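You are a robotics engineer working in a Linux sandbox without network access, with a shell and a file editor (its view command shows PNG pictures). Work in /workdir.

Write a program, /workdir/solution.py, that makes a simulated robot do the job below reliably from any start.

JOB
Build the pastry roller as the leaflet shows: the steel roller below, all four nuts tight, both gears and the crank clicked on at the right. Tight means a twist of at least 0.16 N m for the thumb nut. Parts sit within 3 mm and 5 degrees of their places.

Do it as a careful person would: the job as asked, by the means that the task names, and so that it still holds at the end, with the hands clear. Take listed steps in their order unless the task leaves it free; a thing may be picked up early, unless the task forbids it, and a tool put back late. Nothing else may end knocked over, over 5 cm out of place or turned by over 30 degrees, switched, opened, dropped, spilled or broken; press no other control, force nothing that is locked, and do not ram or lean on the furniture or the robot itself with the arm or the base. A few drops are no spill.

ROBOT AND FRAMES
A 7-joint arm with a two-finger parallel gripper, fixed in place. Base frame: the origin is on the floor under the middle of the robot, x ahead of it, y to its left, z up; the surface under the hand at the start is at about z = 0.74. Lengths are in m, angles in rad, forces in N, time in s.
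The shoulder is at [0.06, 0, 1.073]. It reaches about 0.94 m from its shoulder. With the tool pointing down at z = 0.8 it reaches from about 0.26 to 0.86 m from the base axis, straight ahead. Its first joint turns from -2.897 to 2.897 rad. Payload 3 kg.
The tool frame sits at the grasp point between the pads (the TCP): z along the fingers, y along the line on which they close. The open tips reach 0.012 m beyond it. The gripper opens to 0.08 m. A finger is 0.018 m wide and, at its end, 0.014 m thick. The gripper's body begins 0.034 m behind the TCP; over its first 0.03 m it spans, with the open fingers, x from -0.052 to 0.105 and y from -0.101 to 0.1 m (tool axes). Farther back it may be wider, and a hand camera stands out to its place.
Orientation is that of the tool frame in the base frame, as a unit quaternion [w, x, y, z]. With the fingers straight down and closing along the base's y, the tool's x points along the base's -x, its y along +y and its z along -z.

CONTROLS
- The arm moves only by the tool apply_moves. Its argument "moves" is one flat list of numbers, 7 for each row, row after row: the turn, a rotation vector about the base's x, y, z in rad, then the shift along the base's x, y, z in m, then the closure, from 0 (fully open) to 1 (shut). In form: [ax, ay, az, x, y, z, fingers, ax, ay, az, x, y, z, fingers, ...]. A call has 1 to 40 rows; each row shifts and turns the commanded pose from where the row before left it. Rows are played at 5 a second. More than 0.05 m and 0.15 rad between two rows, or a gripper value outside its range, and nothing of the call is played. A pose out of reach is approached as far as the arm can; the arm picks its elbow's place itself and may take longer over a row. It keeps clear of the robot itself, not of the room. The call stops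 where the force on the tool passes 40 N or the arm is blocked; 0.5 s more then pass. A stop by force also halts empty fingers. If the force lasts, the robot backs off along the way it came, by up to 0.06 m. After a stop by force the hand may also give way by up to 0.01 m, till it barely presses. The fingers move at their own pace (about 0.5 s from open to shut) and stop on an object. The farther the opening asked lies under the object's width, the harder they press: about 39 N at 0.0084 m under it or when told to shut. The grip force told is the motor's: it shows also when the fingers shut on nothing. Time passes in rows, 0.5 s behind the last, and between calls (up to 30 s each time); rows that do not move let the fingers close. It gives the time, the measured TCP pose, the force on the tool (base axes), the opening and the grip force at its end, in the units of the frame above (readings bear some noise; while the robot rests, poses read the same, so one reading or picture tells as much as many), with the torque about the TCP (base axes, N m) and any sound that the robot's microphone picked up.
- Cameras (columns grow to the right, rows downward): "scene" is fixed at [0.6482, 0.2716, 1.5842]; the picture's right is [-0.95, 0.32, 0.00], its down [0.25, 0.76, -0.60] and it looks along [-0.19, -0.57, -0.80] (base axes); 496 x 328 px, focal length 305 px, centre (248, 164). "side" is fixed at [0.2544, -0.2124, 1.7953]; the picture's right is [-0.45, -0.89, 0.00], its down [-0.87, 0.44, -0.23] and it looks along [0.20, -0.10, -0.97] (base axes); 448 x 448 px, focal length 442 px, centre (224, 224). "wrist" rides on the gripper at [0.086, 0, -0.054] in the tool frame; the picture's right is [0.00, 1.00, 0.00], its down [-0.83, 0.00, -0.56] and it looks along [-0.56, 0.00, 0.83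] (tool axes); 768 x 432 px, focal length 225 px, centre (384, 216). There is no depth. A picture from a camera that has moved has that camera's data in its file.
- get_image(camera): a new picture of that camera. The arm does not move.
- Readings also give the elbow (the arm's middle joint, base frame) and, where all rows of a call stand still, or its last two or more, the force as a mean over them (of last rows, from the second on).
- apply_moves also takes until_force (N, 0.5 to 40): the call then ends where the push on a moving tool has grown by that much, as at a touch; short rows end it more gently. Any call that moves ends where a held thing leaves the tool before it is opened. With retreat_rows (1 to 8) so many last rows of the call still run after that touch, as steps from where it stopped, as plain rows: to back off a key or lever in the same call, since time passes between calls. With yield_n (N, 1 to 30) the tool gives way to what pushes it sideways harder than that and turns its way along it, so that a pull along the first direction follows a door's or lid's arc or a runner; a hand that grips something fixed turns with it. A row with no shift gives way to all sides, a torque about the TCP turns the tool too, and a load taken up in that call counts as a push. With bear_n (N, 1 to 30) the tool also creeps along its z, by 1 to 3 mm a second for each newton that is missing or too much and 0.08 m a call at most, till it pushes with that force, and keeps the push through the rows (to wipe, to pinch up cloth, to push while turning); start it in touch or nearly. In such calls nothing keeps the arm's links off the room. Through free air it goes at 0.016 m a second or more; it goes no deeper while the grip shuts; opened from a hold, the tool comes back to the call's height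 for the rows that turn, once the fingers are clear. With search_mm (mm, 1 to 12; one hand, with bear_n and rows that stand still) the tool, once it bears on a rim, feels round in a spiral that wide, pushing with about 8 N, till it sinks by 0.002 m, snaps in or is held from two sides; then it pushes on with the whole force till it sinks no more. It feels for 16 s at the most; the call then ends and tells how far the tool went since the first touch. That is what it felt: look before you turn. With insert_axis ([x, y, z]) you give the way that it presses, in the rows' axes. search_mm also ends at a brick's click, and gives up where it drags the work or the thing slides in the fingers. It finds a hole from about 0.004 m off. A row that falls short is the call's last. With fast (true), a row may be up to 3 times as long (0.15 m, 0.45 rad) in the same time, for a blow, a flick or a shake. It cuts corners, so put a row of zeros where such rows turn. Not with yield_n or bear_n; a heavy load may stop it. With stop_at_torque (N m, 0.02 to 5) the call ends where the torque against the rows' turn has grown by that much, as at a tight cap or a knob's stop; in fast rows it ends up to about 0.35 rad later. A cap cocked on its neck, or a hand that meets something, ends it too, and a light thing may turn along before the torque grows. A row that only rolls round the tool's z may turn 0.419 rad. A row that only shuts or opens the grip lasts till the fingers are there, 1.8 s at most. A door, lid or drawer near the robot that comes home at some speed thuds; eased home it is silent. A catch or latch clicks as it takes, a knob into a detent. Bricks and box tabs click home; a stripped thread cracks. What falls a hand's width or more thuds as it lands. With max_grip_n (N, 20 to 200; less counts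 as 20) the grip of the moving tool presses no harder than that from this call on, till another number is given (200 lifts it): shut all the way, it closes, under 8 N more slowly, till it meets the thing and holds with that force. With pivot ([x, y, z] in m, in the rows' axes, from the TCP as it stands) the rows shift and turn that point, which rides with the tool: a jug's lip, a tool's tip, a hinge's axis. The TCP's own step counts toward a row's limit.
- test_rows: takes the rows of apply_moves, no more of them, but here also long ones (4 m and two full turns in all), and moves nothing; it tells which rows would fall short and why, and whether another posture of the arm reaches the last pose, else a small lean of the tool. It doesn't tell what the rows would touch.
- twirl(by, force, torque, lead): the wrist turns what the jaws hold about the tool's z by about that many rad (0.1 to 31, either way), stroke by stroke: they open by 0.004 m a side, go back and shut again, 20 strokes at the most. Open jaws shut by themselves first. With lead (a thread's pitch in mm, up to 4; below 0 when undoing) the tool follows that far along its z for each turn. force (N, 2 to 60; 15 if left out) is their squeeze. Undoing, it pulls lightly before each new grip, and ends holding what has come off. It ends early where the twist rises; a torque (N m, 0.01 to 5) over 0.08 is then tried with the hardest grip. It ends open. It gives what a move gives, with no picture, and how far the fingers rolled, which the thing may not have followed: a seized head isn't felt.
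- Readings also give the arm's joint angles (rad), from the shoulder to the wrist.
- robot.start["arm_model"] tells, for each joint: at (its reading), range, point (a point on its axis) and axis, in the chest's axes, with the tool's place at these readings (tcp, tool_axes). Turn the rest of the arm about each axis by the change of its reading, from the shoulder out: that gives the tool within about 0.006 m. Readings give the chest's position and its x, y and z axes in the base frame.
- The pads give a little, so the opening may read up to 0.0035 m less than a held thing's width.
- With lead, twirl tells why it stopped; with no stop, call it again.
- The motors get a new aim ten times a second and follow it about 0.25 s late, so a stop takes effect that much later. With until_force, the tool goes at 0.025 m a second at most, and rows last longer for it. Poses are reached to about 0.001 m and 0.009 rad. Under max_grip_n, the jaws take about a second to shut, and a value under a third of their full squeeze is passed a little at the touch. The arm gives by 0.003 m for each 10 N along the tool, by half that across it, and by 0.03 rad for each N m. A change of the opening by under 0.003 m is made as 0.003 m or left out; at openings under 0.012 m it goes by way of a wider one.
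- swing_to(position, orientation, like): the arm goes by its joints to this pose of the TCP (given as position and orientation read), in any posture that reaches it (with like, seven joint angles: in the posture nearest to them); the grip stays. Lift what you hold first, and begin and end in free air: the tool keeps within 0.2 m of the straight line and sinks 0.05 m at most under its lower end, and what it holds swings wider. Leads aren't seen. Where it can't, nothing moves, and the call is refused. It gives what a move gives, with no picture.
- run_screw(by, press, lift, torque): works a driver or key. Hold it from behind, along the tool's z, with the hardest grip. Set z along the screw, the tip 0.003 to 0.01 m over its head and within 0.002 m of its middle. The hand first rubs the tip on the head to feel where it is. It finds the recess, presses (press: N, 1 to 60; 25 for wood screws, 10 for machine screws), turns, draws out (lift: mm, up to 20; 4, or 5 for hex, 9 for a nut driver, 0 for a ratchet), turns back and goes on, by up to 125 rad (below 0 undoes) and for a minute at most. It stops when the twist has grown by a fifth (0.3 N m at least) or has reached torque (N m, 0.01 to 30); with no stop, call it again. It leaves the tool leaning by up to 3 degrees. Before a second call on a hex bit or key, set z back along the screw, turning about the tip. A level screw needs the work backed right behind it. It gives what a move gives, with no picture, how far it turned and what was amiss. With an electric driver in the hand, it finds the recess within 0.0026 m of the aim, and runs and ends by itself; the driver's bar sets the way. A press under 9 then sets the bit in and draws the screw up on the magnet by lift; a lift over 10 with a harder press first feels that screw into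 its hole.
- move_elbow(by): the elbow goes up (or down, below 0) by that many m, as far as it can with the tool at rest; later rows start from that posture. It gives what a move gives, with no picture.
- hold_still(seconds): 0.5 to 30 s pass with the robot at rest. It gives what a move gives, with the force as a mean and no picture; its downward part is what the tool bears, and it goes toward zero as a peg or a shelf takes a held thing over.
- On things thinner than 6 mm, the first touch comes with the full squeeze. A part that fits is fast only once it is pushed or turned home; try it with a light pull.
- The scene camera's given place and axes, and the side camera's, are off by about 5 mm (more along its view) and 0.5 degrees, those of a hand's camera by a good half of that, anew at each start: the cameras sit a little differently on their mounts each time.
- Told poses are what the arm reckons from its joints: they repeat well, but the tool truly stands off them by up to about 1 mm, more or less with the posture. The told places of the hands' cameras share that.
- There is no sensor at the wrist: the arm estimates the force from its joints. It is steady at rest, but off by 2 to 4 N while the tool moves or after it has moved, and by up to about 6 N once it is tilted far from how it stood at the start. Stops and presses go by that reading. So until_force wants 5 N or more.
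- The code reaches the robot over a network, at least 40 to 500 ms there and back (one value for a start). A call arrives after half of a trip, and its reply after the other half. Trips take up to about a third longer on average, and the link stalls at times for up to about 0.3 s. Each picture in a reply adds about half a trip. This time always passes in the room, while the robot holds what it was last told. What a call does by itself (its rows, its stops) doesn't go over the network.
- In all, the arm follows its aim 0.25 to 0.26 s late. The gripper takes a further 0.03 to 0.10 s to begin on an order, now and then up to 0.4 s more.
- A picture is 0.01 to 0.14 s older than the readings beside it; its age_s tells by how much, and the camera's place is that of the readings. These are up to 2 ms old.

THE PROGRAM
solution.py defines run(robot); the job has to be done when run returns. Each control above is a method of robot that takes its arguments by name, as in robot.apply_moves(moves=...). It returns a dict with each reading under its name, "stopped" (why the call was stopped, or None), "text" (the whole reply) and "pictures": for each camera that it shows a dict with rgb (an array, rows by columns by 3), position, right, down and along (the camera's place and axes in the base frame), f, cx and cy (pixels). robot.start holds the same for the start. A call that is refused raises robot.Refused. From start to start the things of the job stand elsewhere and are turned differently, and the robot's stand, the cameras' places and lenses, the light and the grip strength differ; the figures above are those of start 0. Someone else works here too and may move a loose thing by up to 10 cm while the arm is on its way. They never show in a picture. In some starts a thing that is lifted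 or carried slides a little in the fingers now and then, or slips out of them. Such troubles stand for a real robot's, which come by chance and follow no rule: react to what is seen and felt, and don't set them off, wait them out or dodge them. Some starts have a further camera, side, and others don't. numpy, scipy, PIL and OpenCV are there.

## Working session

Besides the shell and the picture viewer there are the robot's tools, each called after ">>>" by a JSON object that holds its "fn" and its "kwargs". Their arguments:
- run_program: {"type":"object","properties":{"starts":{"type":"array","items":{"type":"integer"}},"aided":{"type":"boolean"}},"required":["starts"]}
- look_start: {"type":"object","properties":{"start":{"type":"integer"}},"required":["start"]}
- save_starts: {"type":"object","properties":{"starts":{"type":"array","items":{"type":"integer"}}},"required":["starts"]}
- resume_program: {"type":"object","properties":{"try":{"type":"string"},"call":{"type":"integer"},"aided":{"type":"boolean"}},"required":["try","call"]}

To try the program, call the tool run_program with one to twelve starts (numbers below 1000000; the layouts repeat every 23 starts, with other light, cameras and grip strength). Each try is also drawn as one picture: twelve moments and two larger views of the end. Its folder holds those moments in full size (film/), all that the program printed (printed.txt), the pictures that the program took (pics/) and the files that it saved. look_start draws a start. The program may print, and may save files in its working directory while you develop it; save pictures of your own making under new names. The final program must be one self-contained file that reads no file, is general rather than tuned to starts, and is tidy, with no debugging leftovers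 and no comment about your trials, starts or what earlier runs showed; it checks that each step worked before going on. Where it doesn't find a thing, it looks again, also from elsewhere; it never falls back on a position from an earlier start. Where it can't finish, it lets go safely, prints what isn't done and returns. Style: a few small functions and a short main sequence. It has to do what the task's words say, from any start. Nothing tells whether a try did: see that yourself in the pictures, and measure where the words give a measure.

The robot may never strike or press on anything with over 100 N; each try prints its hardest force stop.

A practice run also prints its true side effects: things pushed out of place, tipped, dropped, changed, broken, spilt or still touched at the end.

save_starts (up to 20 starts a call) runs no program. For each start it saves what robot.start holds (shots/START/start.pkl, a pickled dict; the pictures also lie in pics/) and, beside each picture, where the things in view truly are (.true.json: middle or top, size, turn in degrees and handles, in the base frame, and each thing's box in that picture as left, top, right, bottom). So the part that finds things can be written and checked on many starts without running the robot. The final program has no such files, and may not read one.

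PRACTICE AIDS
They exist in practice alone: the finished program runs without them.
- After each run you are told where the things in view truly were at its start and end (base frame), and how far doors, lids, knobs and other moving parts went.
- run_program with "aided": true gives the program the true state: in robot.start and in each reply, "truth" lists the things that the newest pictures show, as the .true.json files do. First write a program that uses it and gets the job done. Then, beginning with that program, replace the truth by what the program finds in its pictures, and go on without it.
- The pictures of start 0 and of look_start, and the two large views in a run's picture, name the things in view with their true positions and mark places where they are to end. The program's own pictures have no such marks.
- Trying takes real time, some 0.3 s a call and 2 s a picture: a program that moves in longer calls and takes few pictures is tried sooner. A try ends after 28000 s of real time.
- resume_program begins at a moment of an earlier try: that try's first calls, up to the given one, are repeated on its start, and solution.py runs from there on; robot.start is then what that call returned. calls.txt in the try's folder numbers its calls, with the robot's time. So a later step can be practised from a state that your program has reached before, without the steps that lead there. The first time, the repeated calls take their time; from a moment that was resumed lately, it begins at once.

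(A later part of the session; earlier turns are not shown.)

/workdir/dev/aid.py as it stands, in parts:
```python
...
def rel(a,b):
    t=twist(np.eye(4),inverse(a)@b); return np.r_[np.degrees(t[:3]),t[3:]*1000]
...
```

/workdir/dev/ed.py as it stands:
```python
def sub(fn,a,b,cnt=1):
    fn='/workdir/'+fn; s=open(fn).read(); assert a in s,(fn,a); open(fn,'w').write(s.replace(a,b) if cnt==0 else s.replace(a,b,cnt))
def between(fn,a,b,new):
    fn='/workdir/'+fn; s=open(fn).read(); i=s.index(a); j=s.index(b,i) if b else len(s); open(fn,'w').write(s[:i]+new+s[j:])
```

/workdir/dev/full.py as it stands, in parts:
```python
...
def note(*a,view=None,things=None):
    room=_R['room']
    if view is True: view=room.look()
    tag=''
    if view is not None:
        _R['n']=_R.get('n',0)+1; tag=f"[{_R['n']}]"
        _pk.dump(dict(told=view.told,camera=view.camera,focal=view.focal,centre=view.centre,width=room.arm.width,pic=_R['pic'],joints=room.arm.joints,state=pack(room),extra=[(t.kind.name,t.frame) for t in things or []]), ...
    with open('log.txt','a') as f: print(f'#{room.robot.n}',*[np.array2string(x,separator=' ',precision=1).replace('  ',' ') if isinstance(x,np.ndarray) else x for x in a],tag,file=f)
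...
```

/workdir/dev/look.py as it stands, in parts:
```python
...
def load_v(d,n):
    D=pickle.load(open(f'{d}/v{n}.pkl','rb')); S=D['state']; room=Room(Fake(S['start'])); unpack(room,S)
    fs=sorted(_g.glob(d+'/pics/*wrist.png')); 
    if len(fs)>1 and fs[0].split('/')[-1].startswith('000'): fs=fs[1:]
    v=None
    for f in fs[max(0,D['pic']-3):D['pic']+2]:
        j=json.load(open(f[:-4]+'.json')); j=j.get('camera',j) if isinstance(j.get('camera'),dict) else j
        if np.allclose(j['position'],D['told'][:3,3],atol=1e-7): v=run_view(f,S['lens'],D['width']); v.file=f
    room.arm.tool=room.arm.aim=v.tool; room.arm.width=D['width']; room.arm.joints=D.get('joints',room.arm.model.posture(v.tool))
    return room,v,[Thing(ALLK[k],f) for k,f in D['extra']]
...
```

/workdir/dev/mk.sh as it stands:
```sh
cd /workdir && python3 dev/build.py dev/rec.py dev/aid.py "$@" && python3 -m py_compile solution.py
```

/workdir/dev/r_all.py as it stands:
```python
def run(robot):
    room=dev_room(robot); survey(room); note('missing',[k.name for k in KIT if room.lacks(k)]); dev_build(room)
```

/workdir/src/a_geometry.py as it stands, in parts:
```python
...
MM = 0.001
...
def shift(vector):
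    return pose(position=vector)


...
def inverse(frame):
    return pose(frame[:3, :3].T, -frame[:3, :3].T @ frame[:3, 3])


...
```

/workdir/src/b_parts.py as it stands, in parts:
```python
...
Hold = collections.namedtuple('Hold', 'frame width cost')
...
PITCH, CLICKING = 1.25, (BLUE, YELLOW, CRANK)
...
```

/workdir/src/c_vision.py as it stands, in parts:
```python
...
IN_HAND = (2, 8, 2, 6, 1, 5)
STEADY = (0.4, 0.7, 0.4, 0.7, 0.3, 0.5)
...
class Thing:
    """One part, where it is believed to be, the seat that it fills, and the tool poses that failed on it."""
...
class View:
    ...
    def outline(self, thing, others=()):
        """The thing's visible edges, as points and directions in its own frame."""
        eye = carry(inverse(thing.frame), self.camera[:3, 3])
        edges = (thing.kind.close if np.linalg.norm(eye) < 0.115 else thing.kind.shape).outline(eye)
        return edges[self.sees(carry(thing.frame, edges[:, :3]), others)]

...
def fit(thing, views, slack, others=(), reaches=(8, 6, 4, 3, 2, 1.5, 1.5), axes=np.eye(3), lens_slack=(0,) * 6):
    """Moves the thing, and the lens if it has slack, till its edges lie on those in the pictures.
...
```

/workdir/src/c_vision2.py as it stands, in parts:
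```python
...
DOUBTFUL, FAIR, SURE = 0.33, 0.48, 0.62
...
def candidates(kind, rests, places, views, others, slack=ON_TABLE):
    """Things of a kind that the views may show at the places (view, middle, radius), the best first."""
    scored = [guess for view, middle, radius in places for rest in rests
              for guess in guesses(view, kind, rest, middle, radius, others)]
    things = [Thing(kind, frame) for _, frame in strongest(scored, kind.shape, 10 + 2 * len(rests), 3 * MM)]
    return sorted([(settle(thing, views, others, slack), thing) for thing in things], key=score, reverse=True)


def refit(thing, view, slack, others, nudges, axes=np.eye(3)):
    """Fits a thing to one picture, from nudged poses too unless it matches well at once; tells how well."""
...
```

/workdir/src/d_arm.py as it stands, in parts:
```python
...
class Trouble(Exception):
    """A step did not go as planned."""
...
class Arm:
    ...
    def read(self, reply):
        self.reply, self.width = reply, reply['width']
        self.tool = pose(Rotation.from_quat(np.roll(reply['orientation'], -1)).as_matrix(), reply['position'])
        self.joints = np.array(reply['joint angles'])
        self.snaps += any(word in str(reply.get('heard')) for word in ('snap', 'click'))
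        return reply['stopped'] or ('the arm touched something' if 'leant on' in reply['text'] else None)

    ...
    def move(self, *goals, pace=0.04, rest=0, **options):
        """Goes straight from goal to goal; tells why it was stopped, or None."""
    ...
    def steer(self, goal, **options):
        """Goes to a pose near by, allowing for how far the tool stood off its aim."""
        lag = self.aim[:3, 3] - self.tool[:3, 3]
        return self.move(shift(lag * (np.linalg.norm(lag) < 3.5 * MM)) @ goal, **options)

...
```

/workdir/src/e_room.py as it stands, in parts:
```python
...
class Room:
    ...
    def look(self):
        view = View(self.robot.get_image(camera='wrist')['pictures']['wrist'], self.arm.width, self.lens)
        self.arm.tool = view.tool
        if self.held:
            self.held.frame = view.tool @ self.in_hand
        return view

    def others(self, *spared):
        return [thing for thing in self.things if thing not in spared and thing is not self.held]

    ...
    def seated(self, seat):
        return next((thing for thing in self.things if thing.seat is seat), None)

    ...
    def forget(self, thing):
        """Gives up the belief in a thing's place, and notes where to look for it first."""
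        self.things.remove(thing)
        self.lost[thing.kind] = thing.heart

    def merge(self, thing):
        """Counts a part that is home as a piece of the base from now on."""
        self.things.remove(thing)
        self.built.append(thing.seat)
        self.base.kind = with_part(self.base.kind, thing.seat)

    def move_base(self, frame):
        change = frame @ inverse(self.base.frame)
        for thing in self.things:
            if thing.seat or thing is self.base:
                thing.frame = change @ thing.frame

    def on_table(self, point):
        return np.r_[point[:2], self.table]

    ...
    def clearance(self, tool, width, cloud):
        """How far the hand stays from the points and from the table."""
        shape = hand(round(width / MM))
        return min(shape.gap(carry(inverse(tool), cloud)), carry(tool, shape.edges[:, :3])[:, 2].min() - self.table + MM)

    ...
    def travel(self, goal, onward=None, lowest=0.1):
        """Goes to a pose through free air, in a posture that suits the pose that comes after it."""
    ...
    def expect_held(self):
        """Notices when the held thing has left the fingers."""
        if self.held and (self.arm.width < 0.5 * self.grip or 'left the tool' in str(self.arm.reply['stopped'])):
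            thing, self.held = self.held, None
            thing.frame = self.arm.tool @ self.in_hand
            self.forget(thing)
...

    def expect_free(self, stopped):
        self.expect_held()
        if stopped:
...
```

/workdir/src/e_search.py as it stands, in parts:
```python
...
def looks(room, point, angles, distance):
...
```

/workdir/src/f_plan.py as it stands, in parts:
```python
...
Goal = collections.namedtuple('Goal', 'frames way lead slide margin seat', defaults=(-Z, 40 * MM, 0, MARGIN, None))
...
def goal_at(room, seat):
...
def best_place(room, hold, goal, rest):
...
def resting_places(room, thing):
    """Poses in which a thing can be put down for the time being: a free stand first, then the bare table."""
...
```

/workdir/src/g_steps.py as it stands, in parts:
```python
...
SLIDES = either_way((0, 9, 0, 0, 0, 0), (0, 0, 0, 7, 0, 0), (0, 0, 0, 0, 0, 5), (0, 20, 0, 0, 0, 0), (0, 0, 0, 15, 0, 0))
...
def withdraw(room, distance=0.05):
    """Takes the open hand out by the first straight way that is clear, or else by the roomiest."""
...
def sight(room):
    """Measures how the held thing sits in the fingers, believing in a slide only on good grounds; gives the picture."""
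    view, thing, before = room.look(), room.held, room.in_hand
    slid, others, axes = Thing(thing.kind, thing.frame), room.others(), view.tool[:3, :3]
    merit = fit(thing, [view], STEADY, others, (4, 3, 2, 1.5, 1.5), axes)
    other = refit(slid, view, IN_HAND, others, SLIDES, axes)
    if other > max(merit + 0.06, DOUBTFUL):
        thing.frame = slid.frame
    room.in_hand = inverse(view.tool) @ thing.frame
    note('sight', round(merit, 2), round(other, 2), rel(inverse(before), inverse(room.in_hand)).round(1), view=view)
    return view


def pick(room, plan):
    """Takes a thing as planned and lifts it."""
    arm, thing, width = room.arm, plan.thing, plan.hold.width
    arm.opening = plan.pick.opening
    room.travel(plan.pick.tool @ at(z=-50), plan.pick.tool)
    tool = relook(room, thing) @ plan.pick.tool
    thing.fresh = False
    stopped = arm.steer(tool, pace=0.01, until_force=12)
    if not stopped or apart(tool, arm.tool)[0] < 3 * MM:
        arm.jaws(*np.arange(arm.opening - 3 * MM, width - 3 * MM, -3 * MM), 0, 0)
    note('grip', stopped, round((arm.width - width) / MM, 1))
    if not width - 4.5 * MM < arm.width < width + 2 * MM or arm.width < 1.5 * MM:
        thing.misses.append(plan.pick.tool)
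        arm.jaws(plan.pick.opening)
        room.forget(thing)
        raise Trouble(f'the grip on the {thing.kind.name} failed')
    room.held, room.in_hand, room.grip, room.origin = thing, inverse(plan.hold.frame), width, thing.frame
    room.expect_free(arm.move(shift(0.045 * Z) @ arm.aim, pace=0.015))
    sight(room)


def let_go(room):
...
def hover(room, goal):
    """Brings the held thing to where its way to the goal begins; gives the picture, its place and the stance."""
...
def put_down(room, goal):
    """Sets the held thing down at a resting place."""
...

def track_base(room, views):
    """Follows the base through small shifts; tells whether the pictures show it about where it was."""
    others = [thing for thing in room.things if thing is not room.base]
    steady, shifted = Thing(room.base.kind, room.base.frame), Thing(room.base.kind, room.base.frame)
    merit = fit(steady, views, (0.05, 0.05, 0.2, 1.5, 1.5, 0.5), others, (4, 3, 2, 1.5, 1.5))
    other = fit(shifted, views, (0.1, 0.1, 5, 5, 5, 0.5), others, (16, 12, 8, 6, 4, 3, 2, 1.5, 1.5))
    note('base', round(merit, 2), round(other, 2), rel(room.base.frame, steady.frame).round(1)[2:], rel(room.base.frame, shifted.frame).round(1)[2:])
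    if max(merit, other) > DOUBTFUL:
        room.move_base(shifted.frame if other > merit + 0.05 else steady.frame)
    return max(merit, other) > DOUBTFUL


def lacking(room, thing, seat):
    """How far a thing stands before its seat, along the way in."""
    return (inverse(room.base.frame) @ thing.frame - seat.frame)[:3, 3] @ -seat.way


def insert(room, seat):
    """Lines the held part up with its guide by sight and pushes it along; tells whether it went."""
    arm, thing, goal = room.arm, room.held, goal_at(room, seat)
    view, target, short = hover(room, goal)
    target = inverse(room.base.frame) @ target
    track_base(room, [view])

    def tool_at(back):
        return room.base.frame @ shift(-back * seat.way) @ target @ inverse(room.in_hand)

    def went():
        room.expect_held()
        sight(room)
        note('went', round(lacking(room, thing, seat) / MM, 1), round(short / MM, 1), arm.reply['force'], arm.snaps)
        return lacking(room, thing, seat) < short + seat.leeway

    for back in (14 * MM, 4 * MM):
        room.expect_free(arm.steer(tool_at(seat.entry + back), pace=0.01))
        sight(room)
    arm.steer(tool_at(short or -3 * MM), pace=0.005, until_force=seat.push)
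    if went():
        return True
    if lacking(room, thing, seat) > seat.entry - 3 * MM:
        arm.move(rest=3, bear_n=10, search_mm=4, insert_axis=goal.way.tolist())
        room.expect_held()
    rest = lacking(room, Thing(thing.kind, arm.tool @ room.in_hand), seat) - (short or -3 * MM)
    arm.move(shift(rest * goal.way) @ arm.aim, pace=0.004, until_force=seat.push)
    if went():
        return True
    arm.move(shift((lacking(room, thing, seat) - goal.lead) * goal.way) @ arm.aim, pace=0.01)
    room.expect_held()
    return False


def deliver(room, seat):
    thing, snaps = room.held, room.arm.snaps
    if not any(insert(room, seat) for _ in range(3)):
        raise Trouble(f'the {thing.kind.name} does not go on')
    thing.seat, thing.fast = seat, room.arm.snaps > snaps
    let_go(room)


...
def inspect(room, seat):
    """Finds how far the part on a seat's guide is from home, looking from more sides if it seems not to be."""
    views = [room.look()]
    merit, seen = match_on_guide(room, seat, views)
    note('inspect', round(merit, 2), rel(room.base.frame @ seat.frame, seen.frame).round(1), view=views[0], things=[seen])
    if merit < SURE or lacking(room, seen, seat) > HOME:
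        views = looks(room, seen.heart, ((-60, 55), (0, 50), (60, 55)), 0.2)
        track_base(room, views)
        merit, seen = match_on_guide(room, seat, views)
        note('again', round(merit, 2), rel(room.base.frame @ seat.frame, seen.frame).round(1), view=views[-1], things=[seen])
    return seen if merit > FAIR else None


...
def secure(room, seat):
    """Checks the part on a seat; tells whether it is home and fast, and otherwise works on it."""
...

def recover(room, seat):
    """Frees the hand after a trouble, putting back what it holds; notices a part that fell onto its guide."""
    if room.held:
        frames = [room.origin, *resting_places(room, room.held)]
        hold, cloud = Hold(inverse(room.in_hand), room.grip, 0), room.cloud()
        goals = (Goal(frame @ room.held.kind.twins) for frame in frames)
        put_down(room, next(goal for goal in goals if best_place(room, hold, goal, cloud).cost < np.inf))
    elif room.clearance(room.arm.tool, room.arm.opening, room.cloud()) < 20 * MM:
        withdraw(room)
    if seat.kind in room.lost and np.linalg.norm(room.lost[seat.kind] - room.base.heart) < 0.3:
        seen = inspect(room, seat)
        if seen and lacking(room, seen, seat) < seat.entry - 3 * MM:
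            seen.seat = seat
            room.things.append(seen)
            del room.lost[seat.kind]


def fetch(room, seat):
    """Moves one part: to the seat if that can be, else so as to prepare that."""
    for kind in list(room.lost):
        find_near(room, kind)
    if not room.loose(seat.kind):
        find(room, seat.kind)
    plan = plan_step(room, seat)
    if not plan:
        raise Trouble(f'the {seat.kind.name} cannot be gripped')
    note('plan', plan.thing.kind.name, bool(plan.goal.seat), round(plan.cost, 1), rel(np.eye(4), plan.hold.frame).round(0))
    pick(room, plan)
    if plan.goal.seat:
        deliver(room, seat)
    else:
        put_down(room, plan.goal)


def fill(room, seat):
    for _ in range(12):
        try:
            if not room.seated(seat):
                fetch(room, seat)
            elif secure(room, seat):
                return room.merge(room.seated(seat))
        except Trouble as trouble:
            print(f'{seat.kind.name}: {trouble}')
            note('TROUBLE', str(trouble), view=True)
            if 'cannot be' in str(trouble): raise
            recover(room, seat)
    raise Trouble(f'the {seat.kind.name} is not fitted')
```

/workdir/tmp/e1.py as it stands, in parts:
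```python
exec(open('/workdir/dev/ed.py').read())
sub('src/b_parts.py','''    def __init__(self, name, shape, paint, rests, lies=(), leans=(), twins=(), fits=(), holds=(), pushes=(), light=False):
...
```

```bash
cd /workdir; cat > tmp/t12.py <<'E'
exec(open('/workdir/dev/look.py').read().split("if __name__")[0])
for n in [4,5,6,9,10,11,14,15,22,23,31,32,33,34]:
    room,v,_=load_v('/workdir/runs/027_start6',n); th=room.held
    hold=[h for h in th.kind.holds if np.allclose(rel(np.eye(4),h.frame).round(0),[0,-160,0,10,0,3],atol=1)][0]
    prior=v.tool@inverse(hold.frame); out=[]
    t=Thing(th.kind,prior); m=fit(t,[v],STEADY,room.others(),(4,3,2,1.5,1.5),v.tool[:3,:3]); out.append(f'{m:.2f} {len(v.outline(t,room.others()))} {rel(prior,t.frame).round(1)[[1,3,4,5]]}')
    t=Thing(th.kind,prior); m=refit(t,v,IN_HAND,room.others(),SLIDES,v.tool[:3,:3]); out.append(f'{m:.2f} {len(v.outline(t,room.others()))} {rel(prior,t.frame).round(1)[[1,3,4,5]]}')
    print(n,th.kind.name[:4],*out)
E
OMP_NUM_THREADS=1 python3 tmp/t12.py
```

```text
4 yell 0.87 42 [0.2 0.7 0.1 0.2] 0.85 36 [ 0.9 -0.1  0.2  1.6]
5 yell 0.00 0 [0. 0. 0. 0.] 0.71 21 [-2.8  5.7 -0.2 -1.9]
6 yell 0.00 0 [0. 0. 0. 0.] 0.66 38 [-12.1   8.9   0.6  -3.5]
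9 yell 0.00 9 [0. 0. 0. 0.] 0.80 15 [20.3 -1.2 -0.2 -0.9]
10 yell 0.00 0 [0. 0. 0. 0.] 0.20 14 [-20.2   0.4   0.1  -0.3]
11 yell 0.00 0 [0. 0. 0. 0.] 0.40 13 [-20.7  -2.3   0.1  -1.1]
14 yell 0.00 0 [0. 0. 0. 0.] 0.54 24 [-1.8 14.2  0.1 -4.6]
15 yell 0.00 0 [0. 0. 0. 0.] 0.75 12 [-15.6   0.3   0.3  -1.8]
22 yell 0.96 36 [-0.  -0.2  0.1 -0. ] 0.96 36 [-0.7 -0.9  0.1  1.2]
23 yell 0.00 6 [0. 0. 0. 0.] 0.53 14 [-10.1  -0.3  -0.3   0.4]
31 blue 0.84 48 [0.1 0.4 0.1 0.1] 0.84 48 [0.3 0.3 0.2 0.3]
32 blue 0.50 48 [0.1 0.4 0.1 0.1] 0.50 48 [ 0.7 -0.1  0.2  0.9]
33 blue 0.37 42 [0.1 0.5 0.1 0.1] 1.00 30 [ 4.1 -9.4  0.1  4. ]
34 blue 0.00 0 [0. 0. 0. 0.] 0.40 14 [-21.6   1.   -0.2   0.6]
```

```bash
cd /workdir; cat > tmp/e2.py <<'E'
exec(open('/workdir/dev/ed.py').read())
G='src/g_steps.py'
sub(G,'''    if other > max(merit + 0.06, DOUBTFUL):
''','''    if other > max(merit + 0.06, DOUBTFUL) and all(len(view.outline(one, others)) >= 48 for one in (thing, slid)):
''')
between(G,'def track_base','def lacking','''def track_base(room, views):
    """Follows the base through small shifts; tells whether the pictures show it about where it was."""
    others = [thing for thing in room.things if thing is not room.base]
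    steady, shifted = Thing(room.base.kind, room.base.frame), Thing(room.base.kind, room.base.frame)
    merit = fit(steady, views, (0.05, 0.05, 0.2, 1.5, 1.5, 0.5), others, (4, 3, 2, 1.5, 1.5))
    other = fit(shifted, views, (0.1, 0.1, 5, 5, 5, 0.5), others, (16, 12, 8, 6, 4, 3, 2, 1.5, 1.5))
    note('base', round(merit, 2), round(other, 2), rel(room.base.frame, steady.frame).round(1)[2:], rel(room.base.frame, shifted.frame).round(1)[2:])
    if max(merit, other) > DOUBTFUL:
        room.move_base(shifted.frame if other > merit + 0.05 else steady.frame)
    return max(merit, other) > DOUBTFUL


def view_base(room, point):
    """Pictures of a point of the base from three sides, which also settle where the base stands now."""
    views, kind = looks(room, point, ((-60, 55), (0, 50), (60, 55)), 0.2), room.base.kind
    if not track_base(room, views):
        wide = looks(room, room.base.heart + 0.05 * Z, ((-50, 60), (0, 56), (50, 60)), 0.32)
        places = [(view, room.on_table(room.base.heart), 0.15) for view in wide]
        for merit, base in candidates(kind, kind.rests, places, wide, [])[:1]:
            note('base found', round(merit, 2), rel(room.base.frame, base.frame).round(1))
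            room.move_base(base.frame if merit > DOUBTFUL else room.base.frame)
    return views


''')
between(G,'def insert','def deliver','''def insert(room, seat):
    """Lines the held part up with its guide by sight and pushes it along; tells whether it went."""
    arm, thing, goal, snaps = room.arm, room.held, goal_at(room, seat), room.arm.snaps
    view, target, short = hover(room, goal)
    target, must_click = inverse(room.base.frame) @ target, seat.kind in CLICKING and not short
    if not track_base(room, [view]):
        view_base(room, room.base.heart + 0.08 * Z)
        return False

    def tool_at(back):
        return room.base.frame @ shift(-back * seat.way) @ target @ inverse(room.in_hand)

    for back in (14 * MM, 4 * MM):
        room.expect_free(arm.steer(tool_at(seat.entry + back), pace=0.01))
        sight(room)
    arm.steer(tool_at(short or -3 * MM), pace=0.005, until_force=seat.push)
    for attempt in range(4):
        room.expect_held()
        sight(room)
        note('went', round(lacking(room, thing, seat) / MM, 1), round(short / MM, 1), arm.reply['force'], arm.snaps)
        if arm.snaps > snaps if must_click else lacking(room, thing, seat) < short + seat.leeway:
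            return True
        if attempt == 0 and lacking(room, thing, seat) > seat.entry - 6 * MM:
            arm.move(rest=3, bear_n=10, search_mm=4, insert_axis=goal.way.tolist())
            room.expect_held()
        if attempt < 3 and np.array(arm.reply['force']) @ -goal.way < 15:
            rest = lacking(room, Thing(thing.kind, arm.tool @ room.in_hand), seat) - (short or -3 * MM)
            arm.move(shift(rest * goal.way) @ arm.aim, pace=0.004, until_force=seat.push)
    arm.move(shift((lacking(room, thing, seat) - goal.lead) * goal.way) @ arm.aim, pace=0.01)
    room.expect_held()
    return False


''')
sub(G,'''        views = looks(room, seen.heart, ((-60, 55), (0, 50), (60, 55)), 0.2)
        track_base(room, views)
''','''        views = view_base(room, seen.heart)
''')
between(G,'def recover','def fetch','''def put_back(room):
    """Sets the held thing down where it came from, or else at a resting place, or else just as it was taken."""
    thing, hold, cloud = room.held, Hold(inverse(room.in_hand), room.grip, 0), room.cloud()
    for frame in [room.origin[0], *resting_places(room, thing)]:
        goal = Goal(frame @ thing.kind.twins)
        if best_place(room, hold, goal, cloud).cost < np.inf:
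            return put_down(room, goal)
    room.travel(shift(0.06 * Z) @ room.origin[1], room.origin[1])
    room.arm.steer(room.origin[1], pace=0.005, until_force=8)
    room.forget(thing)
    let_go(room)


def free_hand(room):
    if room.held:
        put_back(room)
    elif room.clearance(room.arm.tool, room.arm.opening, room.cloud()) < 20 * MM:
        withdraw(room)


def recover(room, seat):
    """Frees the hand after a trouble, and notices a part that fell onto its guide."""
    free_hand(room)
    if seat.kind in room.lost and np.linalg.norm(room.lost[seat.kind] - room.base.heart) < 0.3:
        seen = inspect(room, seat)
        if seen and lacking(room, seen, seat) < seat.entry - 3 * MM:
            seen.seat = seat
            room.things.append(seen)
            del room.lost[seat.kind]


''')
sub(G,"thing, inverse(plan.hold.frame), width, thing.frame","thing, inverse(plan.hold.frame), width, (thing.frame, tool)")
between(G,'def fill',None,'''def fill(room, seat):
    """Gets a part into a seat, starting over from what can be seen whenever a step goes wrong."""
    troubles, troubled = collections.Counter(), False
    for _ in range(40):
        try:
            if troubled:
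                recover(room, seat)
                troubled = False
            elif not room.seated(seat):
                fetch(room, seat)
            elif secure(room, seat):
                return room.merge(room.seated(seat))
        except Trouble as trouble:
            print(f'{seat.kind.name}: {trouble}')
            note('TROUBLE', str(trouble), view=True)
            troubles[str(trouble)] += 1
            if troubles[str(trouble)] > 5 or 'cannot be' in str(trouble):
                raise
            troubled = True
    raise Trouble(f'the {seat.kind.name} is not fitted')
''')
E
python3 tmp/e2.py; cat dev/build.py; sh dev/mk.sh dev/full.py dev/r_all.py
```

```text
import sys,glob
parts=sorted(glob.glob('/workdir/src/*.py'))
s=''.join(open(p).read() for p in parts)
for extra in sys.argv[1:]: s+='\n\n'+open(extra).read()
open('/workdir/solution.py','w').write(s)
```

>>> {"fn": "run_program", "kwargs": {"starts": [0,3,5,7,8,10], "aided": true}}

```text
start 0: the program ran to its end; ended at 1742 s after 852 calls; force stops 0; side effects: none; picture: runs/029_start0/film.png
truly, at the start (base frame, m): roller base middle [0.518, -0.405, 0.826], turned -135.0 degrees; bottom bearing middle [0.612, -0.235, 0.751], turned -64.0 degrees; bottom bearing middle [0.826, -0.346, 0.751], turned 141.0 degrees; double bearing middle [0.66, -0.31, 0.761], turned -87.0 degrees; double bearing middle [0.764, -0.385, 0.761], turned -140.0 degrees; bearing cover middle [0.67, -0.144, 0.752], turned -119.0 degrees; bearing cover middle [0.672, 0.017, 0.752], turned -148.0 degrees; steel roller middle [0.367, -0.251, 0.768], turned 136.0 degrees; wooden roller middle [0.427, -0.293, 0.768], turned 136.0 degrees; feed table middle [0.804, -0.23, 0.792],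 turned 11.0 degrees; cross bar middle [0.542, -0.062, 0.756], turned -135.0 degrees; cross bar middle [0.579, -0.099, 0.756], turned -135.0 degrees; yellow gear middle [0.212, -0.531, 0.768], turned 133.0 degrees; blue gear middle [0.174, -0.566, 0.768], turned 133.0 degrees; thumb nut middle [0.288, -0.392, 0.748], turned 125.0 degrees; thumb nut middle [0.209, -0.427, 0.748], turned -31.0 degrees
truly, at the end (base frame, m): roller base middle [0.517, -0.404, 0.826], turned -135.0 degrees; bottom bearing middle [0.58, -0.346, 0.813], turned -135.0 degrees; bottom bearing middle [0.459, -0.467, 0.813], turned 45.0 degrees; double bearing middle [0.58, -0.346, 0.845], turned -135.0 degrees; double bearing middle [0.46, -0.466, 0.845], turned -136.0 degrees; bearing cover middle [0.58, -0.346, 0.877], turned -135.0 degrees; bearing cover middle [0.46, -0.467, 0.877], turned 44.0 degrees; steel roller middle [0.506, -0.42, 0.824], turned 135.0 degrees; wooden roller middle [0.514, -0.412, 0.865], turned 135.0 degrees; feed table middle [0.482, -0.369, 0.806], turned 45.0 degrees; cross bar middle [0.499, -0.385, 0.893], turned -135.0 degrees; cross bar middle [0.54, -0.428, 0.893], turned -135.0 degrees; yellow gear middle [0.446, -0.479, 0.824], turned 135.0 degrees; blue gear middle [0.446, -0.48, 0.865], turned 135.0 degrees; thumb nut middle [0.438, -0.445, 0.906], turned -180.0 degrees; thumb nut middle [0.48, -0.488, 0.906], turned 36.0 degrees
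crank: the crank is not on its guide
crank: the crank cannot be gripped
GAVE UP the crank cannot be gripped

start 3: the program ran to its end; ended at 2459 s after 874 calls; force stops 0; side effects: none; picture: runs/029_start3/film.png
truly, at the start (base frame, m): roller base middle [0.464, -0.452, 0.826], turned -139.0 degrees; bottom bearing middle [0.575, -0.24, 0.751], turned -163.0 degrees; bottom bearing middle [0.45, -0.217, 0.751], turned -133.0 degrees; double bearing middle [0.61, -0.347, 0.761], turned -177.0 degrees; double bearing middle [0.723, -0.373, 0.761], turned 161.0 degrees; bearing cover middle [0.688, -0.263, 0.752], turned -117.0 degrees; bearing cover middle [0.649, -0.475, 0.752], turned -27.0 degrees; steel roller middle [0.332, -0.318, 0.768], turned 135.0 degrees; wooden roller middle [0.391, -0.361, 0.768], turned 135.0 degrees; feed table middle [0.865, -0.29, 0.792], turned 69.0 degrees; cross bar middle [0.524, -0.088, 0.756], turned -130.0 degrees; cross bar middle [0.564, -0.122, 0.756], turned -130.0 degrees; yellow gear middle [0.134, -0.533, 0.768], turned 126.0 degrees; blue gear middle [0.092, -0.563, 0.768], turned 126.0 degrees; thumb nut middle [0.22, -0.485, 0.748], turned 30.0 degrees; thumb nut middle [0.154, -0.45, 0.748], turned -98.0 degrees
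truly, at the end (base frame, m): roller base middle [0.464, -0.452, 0.826], turned -139.0 degrees; bottom bearing middle [0.531, -0.399, 0.813], turned 41.0 degrees; bottom bearing middle [0.402, -0.51, 0.813], turned -139.0 degrees; double bearing middle [0.402, -0.511, 0.845], turned 41.0 degrees; double bearing middle [0.531, -0.4, 0.845], turned 41.0 degrees; bearing cover middle [0.641, -0.314, 0.782], turned 5.0 degrees; bearing cover middle [0.531, -0.399, 0.877], turned -139.0 degrees; steel roller middle [0.451, -0.468, 0.824], turned 131.0 degrees; wooden roller middle [0.46, -0.46, 0.865], turned -49.0 degrees; feed table middle [0.432, -0.414, 0.806], turned 41.0 degrees; cross bar middle [0.524, -0.088, 0.756], turned -130.0 degrees; cross bar middle [0.564, -0.122, 0.756], turned -130.0 degrees; yellow gear middle [0.134, -0.533, 0.768], turned 126.0 degrees; blue gear middle [0.092, -0.563, 0.768], turned 126.0 degrees; thumb nut middle [0.22, -0.485, 0.748], turned 30.0 degrees; thumb nut middle [0.154, -0.45, 0.748], turned -98.0 degrees
wooden roller: the wooden roller is not as it was
bearing cover: the bearing cover slipped out
bearing cover: the bearing cover has moved
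bearing cover: the bearing cover has moved
bearing cover: the bearing cover slipped out
GAVE UP the bearing cover is not fitted

start 5: the program ran to its end; ended at 1612 s after 616 calls; force stops 0; side effects: none; picture: runs/029_start5/film.png
truly, at the start (base frame, m): roller base middle [0.679, 0.069, 0.826], turned -92.0 degrees; bottom bearing middle [0.568, 0.17, 0.751], turned 5.0 degrees; bottom bearing middle [0.636, 0.367, 0.751], turned 82.0 degrees; double bearing middle [0.588, 0.41, 0.761], turned -85.0 degrees; double bearing middle [0.65, 0.317, 0.761], turned -89.0 degrees; bearing cover middle [0.653, 0.261, 0.752], turned -90.0 degrees; bearing cover middle [0.746, 0.418, 0.752], turned -147.0 degrees; steel roller middle [0.44, 0.182, 0.768], turned -180.0 degrees; wooden roller middle [0.512, 0.194, 0.768], turned -180.0 degrees; feed table middle [0.747, 0.585, 0.792], turned -96.0 degrees; cross bar middle [0.443, 0.448, 0.756], turned -101.0 degrees; cross bar middle [0.494, 0.438, 0.756], turned -101.0 degrees; yellow gear middle [0.573, -0.152, 0.768], turned 148.0 degrees; blue gear middle [0.545, -0.196, 0.768], turned 148.0 degrees; thumb nut middle [0.444, -0.022, 0.748], turned 162.0 degrees; thumb nut middle [0.501, -0.061, 0.748], turned -163.0 degrees
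truly, at the end (base frame, m): roller base middle [0.679, 0.069, 0.826], turned -92.0 degrees; bottom bearing middle [0.68, -0.016, 0.813], turned -92.0 degrees; bottom bearing middle [0.686, 0.154, 0.813], turned -92.0 degrees; double bearing middle [0.68, -0.016, 0.845], turned -92.0 degrees; double bearing middle [0.686, 0.154, 0.845], turned -92.0 degrees; bearing cover middle [0.686, 0.154, 0.877], turned 88.0 degrees; bearing cover middle [0.68, -0.016, 0.877], turned 88.0 degrees; steel roller middle [0.682, 0.05, 0.824], turned -2.0 degrees; wooden roller middle [0.683, 0.062, 0.865], turned -2.0 degrees; feed table middle [0.629, 0.07, 0.806], turned -92.0 degrees; cross bar middle [0.713, 0.067, 0.893], turned -92.0 degrees; cross bar middle [0.653, 0.069, 0.893], turned -92.0 degrees; yellow gear middle [0.68, -0.034, 0.824], turned 178.0 degrees; blue gear middle [0.68, -0.034, 0.865], turned 178.0 degrees; thumb nut middle [0.65, -0.015, 0.907], turned -154.0 degrees; thumb nut middle [0.655, 0.155, 0.906], turned -134.0 degrees
steel roller: the steel roller has moved
wooden roller: the wooden roller is not as it was
crank: the crank cannot be gripped
GAVE UP the crank cannot be gripped

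start 7: the program ran to its end; ended at 1523 s after 677 calls; force stops 0; side effects: none; picture: runs/029_start7/film.png
truly, at the start (base frame, m): roller base middle [0.617, 0.405, 0.826], turned -24.0 degrees; bottom bearing middle [0.462, 0.578, 0.751], turned -75.0 degrees; bottom bearing middle [0.337, 0.649, 0.751], turned 118.0 degrees; double bearing middle [0.365, 0.529, 0.761], turned -146.0 degrees; double bearing middle [0.416, 0.609, 0.761], turned -44.0 degrees; bearing cover middle [0.484, 0.507, 0.752], turned 135.0 degrees; bearing cover middle [0.114, 0.643, 0.752], turned 99.0 degrees; steel roller middle [0.408, 0.297, 0.768], turned -140.0 degrees; wooden roller middle [0.456, 0.352, 0.768], turned -140.0 degrees; feed table middle [0.405, 0.778, 0.792], turned -45.0 degrees; cross bar middle [0.208, 0.506, 0.756], turned -42.0 degrees; cross bar middle [0.243, 0.544, 0.756], turned -42.0 degrees; yellow gear middle [0.643, 0.075, 0.768], turned -120.0 degrees; blue gear middle [0.688, 0.049, 0.768], turned -120.0 degrees; thumb nut middle [0.509, 0.16, 0.748], turned -73.0 degrees; thumb nut middle [0.746, 0.147, 0.748], turned 145.0 degrees
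truly, at the end (base frame, m): roller base middle [0.617, 0.405, 0.826], turned -24.0 degrees; bottom bearing middle [0.54, 0.442, 0.813], turned -24.0 degrees; bottom bearing middle [0.696, 0.373, 0.813], turned 156.0 degrees; double bearing middle [0.54, 0.442, 0.845], turned 156.0 degrees; double bearing middle [0.695, 0.373, 0.845], turned -24.0 degrees; bearing cover middle [0.695, 0.373, 0.877], turned 156.0 degrees; bearing cover middle [0.54, 0.442, 0.877], turned -24.0 degrees; steel roller middle [0.636, 0.4, 0.824], turned -114.0 degrees; wooden roller middle [0.625, 0.404, 0.865], turned 66.0 degrees; feed table middle [0.597, 0.359, 0.806], turned -24.0 degrees; cross bar middle [0.606, 0.38, 0.893], turned -24.0 degrees; cross bar middle [0.63, 0.435, 0.893], turned -24.0 degrees; yellow gear middle [0.713, 0.366, 0.824], turned 66.0 degrees; blue gear middle [0.712, 0.365, 0.865], turned 66.0 degrees; thumb nut middle [0.708, 0.401, 0.907], turned 23.0 degrees; thumb nut middle [0.553, 0.47, 0.906], turned -113.0 degrees
steel roller: the steel roller is not as it was
yellow gear: the yellow gear is not as it was
crank: the crank cannot be gripped
GAVE UP the crank cannot be gripped

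start 8: the program ran to its end; ended at 1486 s after 659 calls; force stops 0; side effects: none; picture: runs/029_start8/film.png
truly, at the start (base frame, m): roller base middle [0.345, 0.588, 0.826], turned -1.0 degrees; bottom bearing middle [0.15, 0.476, 0.751], turned 5.0 degrees; bottom bearing middle [0.147, 0.737, 0.751], turned -136.0 degrees; double bearing middle [0.182, 0.62, 0.761], turned -2.0 degrees; double bearing middle [0.06, 0.619, 0.761], turned -59.0 degrees; bearing cover middle [0.043, 0.52, 0.752], turned -16.0 degrees; bearing cover middle [0.038, 0.718, 0.752], turned -141.0 degrees; steel roller middle [0.318, 0.354, 0.768], turned -108.0 degrees; wooden roller middle [0.328, 0.427, 0.768], turned -107.0 degrees; feed table middle [-0.123, 0.599, 0.792], turned -84.0 degrees; cross bar middle [0.033, 0.336, 0.756], turned -7.0 degrees; cross bar middle [0.039, 0.388, 0.756], turned -7.0 degrees; yellow gear middle [0.692, 0.405, 0.768], turned -65.0 degrees; blue gear middle [0.739, 0.427, 0.768], turned -65.0 degrees; thumb nut middle [0.51, 0.338, 0.748], turned 137.0 degrees; thumb nut middle [0.584, 0.476, 0.748], turned -156.0 degrees
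truly, at the end (base frame, m): roller base middle [0.345, 0.588, 0.826], turned -1.0 degrees; bottom bearing middle [0.26, 0.593, 0.813], turned -2.0 degrees; bottom bearing middle [0.43, 0.589, 0.813], turned 179.0 degrees; double bearing middle [0.43, 0.589, 0.845], turned -1.0 degrees; double bearing middle [0.261, 0.593, 0.845], turned 179.0 degrees; bearing cover middle [0.43, 0.589, 0.877], turned -1.0 degrees; bearing cover middle [0.261, 0.593, 0.877], turned 179.0 degrees; steel roller middle [0.366, 0.591, 0.824], turned -91.0 degrees; wooden roller middle [0.354, 0.591, 0.865], turned -92.0 degrees; feed table middle [0.344, 0.538, 0.806], turned -2.0 degrees; cross bar middle [0.345, 0.561, 0.893], turned -1.0 degrees; cross bar middle [0.346, 0.62, 0.893], turned -1.0 degrees; yellow gear middle [0.572, 0.593, 0.75], turned -106.0 degrees; blue gear middle [0.739, 0.428, 0.768], turned -65.0 degrees; thumb nut middle [0.431, 0.619, 0.906], turned -128.0 degrees; thumb nut middle [0.261, 0.623, 0.906], turned -67.0 degrees
bottom bearing: the bottom bearing is not as it was
feed table: the feed table slipped out
double bearing: the double bearing is not as it was
yellow gear: the yellow gear slipped out
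yellow gear: the yellow gear cannot be gripped
GAVE UP the yellow gear cannot be gripped

start 10: the program ran to its end; ended at 1758 s after 730 calls; force stops 0; side effects: pr nut3 is still touched; picture: runs/029_start10/film.png
truly, at the start (base frame, m): roller base middle [0.752, -0.128, 0.826], turned -87.0 degrees; bottom bearing middle [0.762, 0.047, 0.751], turned 84.0 degrees; bottom bearing middle [0.732, 0.129, 0.751], turned -106.0 degrees; double bearing middle [0.745, 0.375, 0.761], turned 81.0 degrees; double bearing middle [0.855, 0.121, 0.761], turned 97.0 degrees; bearing cover middle [0.61, 0.348, 0.752], turned 109.0 degrees; bearing cover middle [0.851, 0.297, 0.752], turned 169.0 degrees; steel roller middle [0.548, -0.096, 0.768], turned 176.0 degrees; wooden roller middle [0.621, -0.089, 0.768], turned 176.0 degrees; feed table middle [0.697, 0.249, 0.802], turned -27.0 degrees; cross bar middle [0.551, 0.19, 0.756], turned -90.0 degrees; cross bar middle [0.603, 0.19, 0.756], turned -90.0 degrees; yellow gear middle [0.675, -0.464, 0.768], turned -174.0 degrees; blue gear middle [0.681, -0.516, 0.768], turned -174.0 degrees; thumb nut middle [0.624, -0.285, 0.748], turned -51.0 degrees; thumb nut middle [0.577, -0.359, 0.748], turned -29.0 degrees
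truly, at the end (base frame, m): roller base middle [0.752, -0.128, 0.826], turned -87.0 degrees; bottom bearing middle [0.759, -0.212, 0.813], turned 93.0 degrees; bottom bearing middle [0.75, -0.043, 0.813], turned -87.0 degrees; double bearing middle [0.75, -0.042, 0.845], turned 93.0 degrees; double bearing middle [0.759, -0.213, 0.845], turned 93.0 degrees; bearing cover middle [0.749, -0.042, 0.877], turned 93.0 degrees; bearing cover middle [0.759, -0.213, 0.877], turned 93.0 degrees; steel roller middle [0.756, -0.148, 0.824], turned -177.0 degrees; wooden roller middle [0.755, -0.135, 0.865], turned -177.0 degrees; feed table middle [0.702, -0.131, 0.806], turned -87.0 degrees; cross bar middle [0.724, -0.13, 0.893], turned -87.0 degrees; cross bar middle [0.785, -0.126, 0.893], turned -87.0 degrees; yellow gear middle [0.675, -0.464, 0.768], turned -174.0 degrees; blue gear middle [0.681, -0.516, 0.768], turned -174.0 degrees; thumb nut middle [0.72, -0.044, 0.906], turned 29.0 degrees; thumb nut middle [0.78, -0.041, 0.907], turned 51.0 degrees
thumb nut: the thumb nut does not go on
thumb nut: the thumb nut has moved
thumb nut: the thumb nut has moved
thumb nut: swing_to was refused: it found no way there; nothing moved
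thumb nut: swing_to was refused: it found no way there; nothing moved
thumb nut: the thumb nut is not as it was
thumb nut: swing_to was refused: it found no way there; nothing moved
thumb nut: the thumb nut is not as it was
thumb nut: swing_to was refused: it found no way there; nothing moved
thumb nut: the thumb nut is not as it was
thumb nut: swing_to was refused: it found no way there; nothing moved
thumb nut: swing_to was refused: it found no way there; nothing moved
GAVE UP swing_to was refused: it found no way there; nothing moved
```

```bash
cd /workdir; for s in 0 5 7; do echo == $s; grep -A40 "SEAT 17" runs/029_start$s/log.txt | cut -c1-130; done; echo; for s in 0 3 5 7 8 10; do echo == $s; grep -E "SEAT (0|11|15|17) |missing" runs/029_start$s/log.txt; done
```

```text
== 0
#628 SEAT 17 crank cpu 113 wall 1041 
#628 plan crank True 2.2 [ 89. -12. -12. 38.  3. -60.] 
#632 relook 0.58 [-0.  0.4 -0. -0.8 0.3 0.6] 
#634 grip None -1.0 
#636 sight 0.61 0.78 [ 1.2 -2.4 -0.2 -1.1 0.3 0.8] [122]
#640 sight 0.74 0.74 [-0. -0.1 -0.  0.  0. -0.1] [123]
#640 base 0.59 0.53 [ 0.1 1.1 0.4 -0.4] [ 2.3 2.7 -2.6 -0.1] 
#642 sight 0.75 0.77 [-0. -0.1 -0.  0.  0. -0. ] [124]
#644 sight 0.5 0.65 [-1.3 2.3 0.2 -0.1 0. -0.1] [125]
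#646 sight 0.63 0.72 [ 0. -0.5 0.6 -0.3 -0.1 0.3] [126]
#646 went 1.4 0.0 [-4.6, -4.1, 0.2] 3 
#649 inspect 0.49 [-120.9  -0.4  -0.3  0.4  -0.8  -0.6] [127]
#661 base 0.62 0.62 [ 0.1 -1.4 -0.1 -0.3] [ 0.1 -1.5 -0.2 -0.3] 
#661 again 0.63 [-4.2 0.2 -0.9 2.7 -0. -0.4] [128]
#666 pressed 0.6 False [-9.9, -8.8, 0.9] 3 [129]
#668 inspect 0.14 [-134.6  0.2  1.2  -0.9  -1.2  0.5] [130]
#680 base 0.6 0.61 [ 0.1 -0.3 0.2 -1.1] [ 0.2 -0.4 0.2 -1.1] 
#680 again 0.61 [-3.5 -0.1 -0.9 2.9 1.1 -0.6] [131]
#685 pressed 0.6 False [-9.2, -8.9, 1.8] 3 [132]
#687 inspect 0.5 [-4.3 0.4 0.9 9.2 0.1 0.8] [133]
#699 base 0.52 0.52 [ 0.5 -0.7 -0.4 -1.6] [ 0.7 -0.8 -0.4 -1.6] 
#699 again 0.49 [-0.8 -0.5 0.8 2.7 1.9 -0.8] [134]
#704 pressed 0.4 True [-1.2, -1.2, 2.2] 3 [135]
#706 inspect 0.33 [-1. -1.  0.9 0.7 1.8 -0.6] [136]
#718 base 0.25 0.31 [ 0.2 0.4 -0.9 0. ] [ 2.3 -1.8 -1.1 -3.6] 
#730 base found 0.65 [ 0. -0.2 -0.8 1.4 0.6 2.7] 
#730 again 0.32 [13.5 -0.2 -0.7 2.3 -1.2 0.1] [137]
#731 TROUBLE the crank is not on its guide [138]
#732 inspect 0.45 [12.9 1.6 -0.9 -0.1 -0.6 -0.2] [139]
#744 base 0.16 0.16 [ 0. -0.5 1. -0.7] [ 1.2 -1.6 0.1 0.5] 
#756 base found 0.67 [-0.  0.2 0.1 -0. -0.1 -0.2] 
#756 again 0.17 [14.6 -1.  0.9 -1.4 1.2 1.5] [140]
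#852 TROUBLE the crank cannot be gripped [141]
#852 GAVE UP the crank cannot be gripped 
== 5
#615 SEAT 17 crank cpu 164 wall 1223 
#616 TROUBLE the crank cannot be gripped [123]
#616 GAVE UP the crank cannot be gripped 
== 7
#676 SEAT 17 crank cpu 137 wall 1097 
#677 TROUBLE the crank cannot be gripped [127]
#677 GAVE UP the crank cannot be gripped 

== 0
#87 missing [] 
#87 SEAT 0 bottom bearing cpu 0 wall 0 
#361 SEAT 11 thumb nut cpu 50 wall 283 
#543 SEAT 15 yellow gear cpu 86 wall 945 
#628 SEAT 17 crank cpu 113 wall 1041 
== 3
#49 missing [] 
#49 SEAT 0 bottom bearing cpu 0 wall 0 
== 5
#74 missing [] 
#74 SEAT 0 bottom bearing cpu 0 wall 0 
#343 SEAT 11 thumb nut cpu 59 wall 333 
#530 SEAT 15 yellow gear cpu 138 wall 1119 
#615 SEAT 17 crank cpu 164 wall 1223 
== 7
#72 missing [] 
#72 SEAT 0 bottom bearing cpu 0 wall 0 
#390 SEAT 11 thumb nut cpu 57 wall 330 
#586 SEAT 15 yellow gear cpu 95 wall 976 
#676 SEAT 17 crank cpu 137 wall 1097 
== 8
#91 missing [] 
#91 SEAT 0 bottom bearing cpu 0 wall 0 
#441 SEAT 11 thumb nut cpu 98 wall 384 
#620 SEAT 15 yellow gear cpu 134 wall 1113 
== 10
#71 missing [] 
#71 SEAT 0 bottom bearing cpu 0 wall 0 
#321 SEAT 11 thumb nut cpu 44 wall 285 
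```

```bash
cd /workdir; OMP_NUM_THREADS=1 python3 dev/look.py 029_start0:128 029_start0:131 029_start0:134 029_start0:137 029_start0:139 029_start0:140
```

```text
Traceback (most recent call last):
  File "/workdir/dev/look.py", line 16, in <module>
    d,n=a.split(':'); room,v,ex=load_v(_g.glob('/workdir/runs/'+d)[0],n)
                                ~~~~~~^^^^^^^^^^^^^^^^^^^^^^^^^^^^^^^^^^
  File "/workdir/dev/look.py", line 11, in load_v
    room.arm.tool=room.arm.aim=v.tool; room.arm.width=D['width']; room.arm.joints=D.get('joints',room.arm.model.posture(v.tool))
                               ^^^^^^
AttributeError: 'NoneType' object has no attribute 'tool'
```

View /workdir/tmp/a.png

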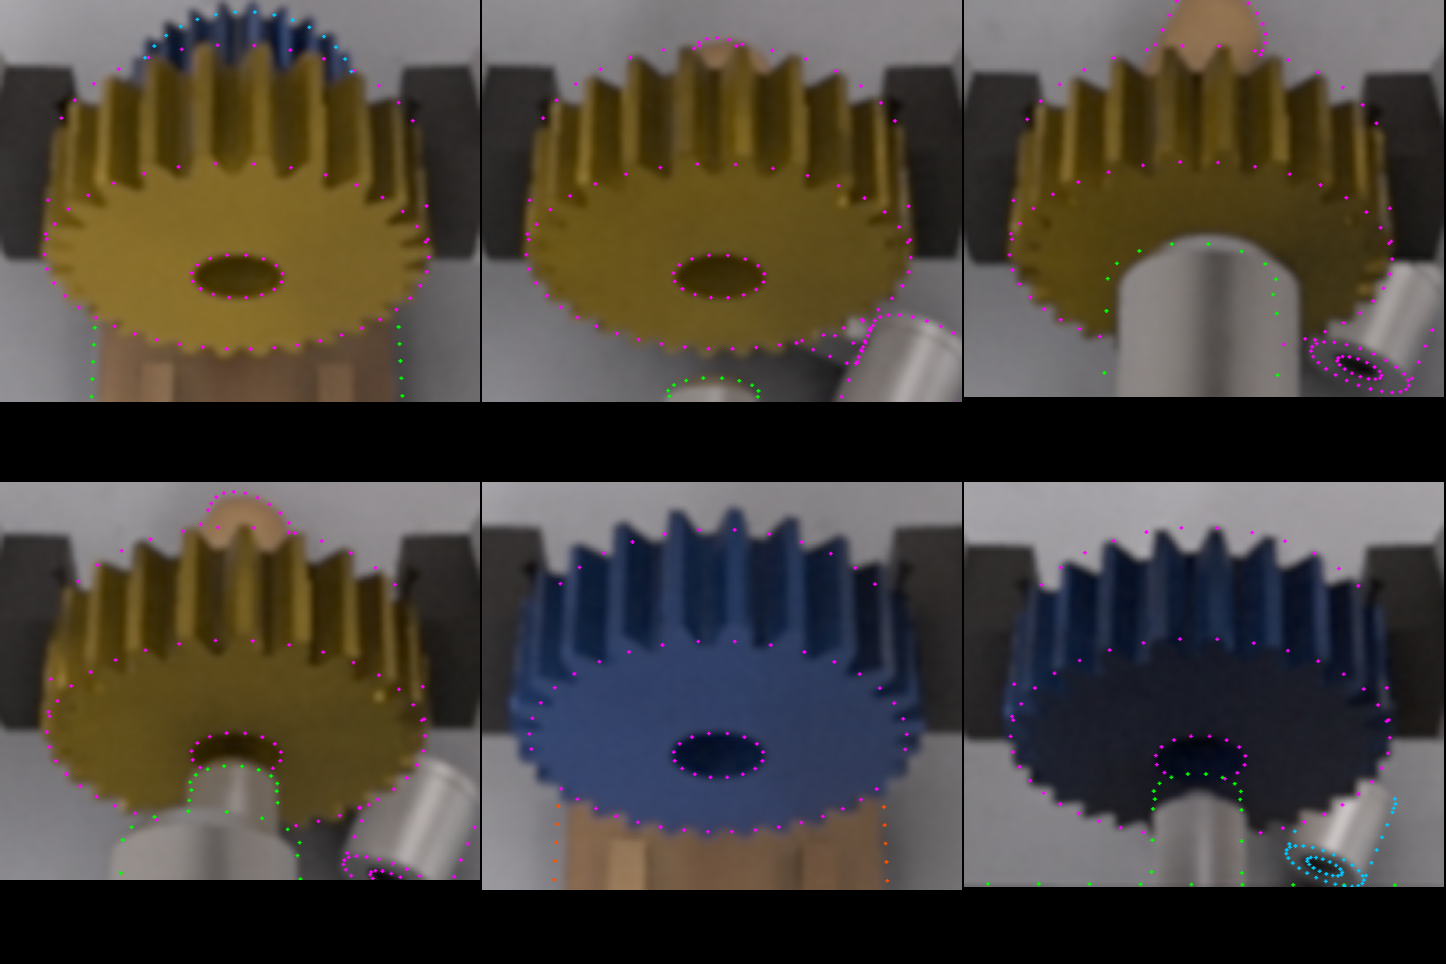

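```bash
cd /workdir; sed -i "s/for f in fs\[max(0,D\['pic'\]-3):D\['pic'\]+2\]:/for f in fs[max(0,D['pic']-8):D['pic']+1]:/" dev/look.py; OMP_NUM_THREADS=1 python3 dev/look.py 029_start0:128 029_start0:131 029_start0:134 029_start0:137 029_start0:139 029_start0:140
```

```text
(no output)
```

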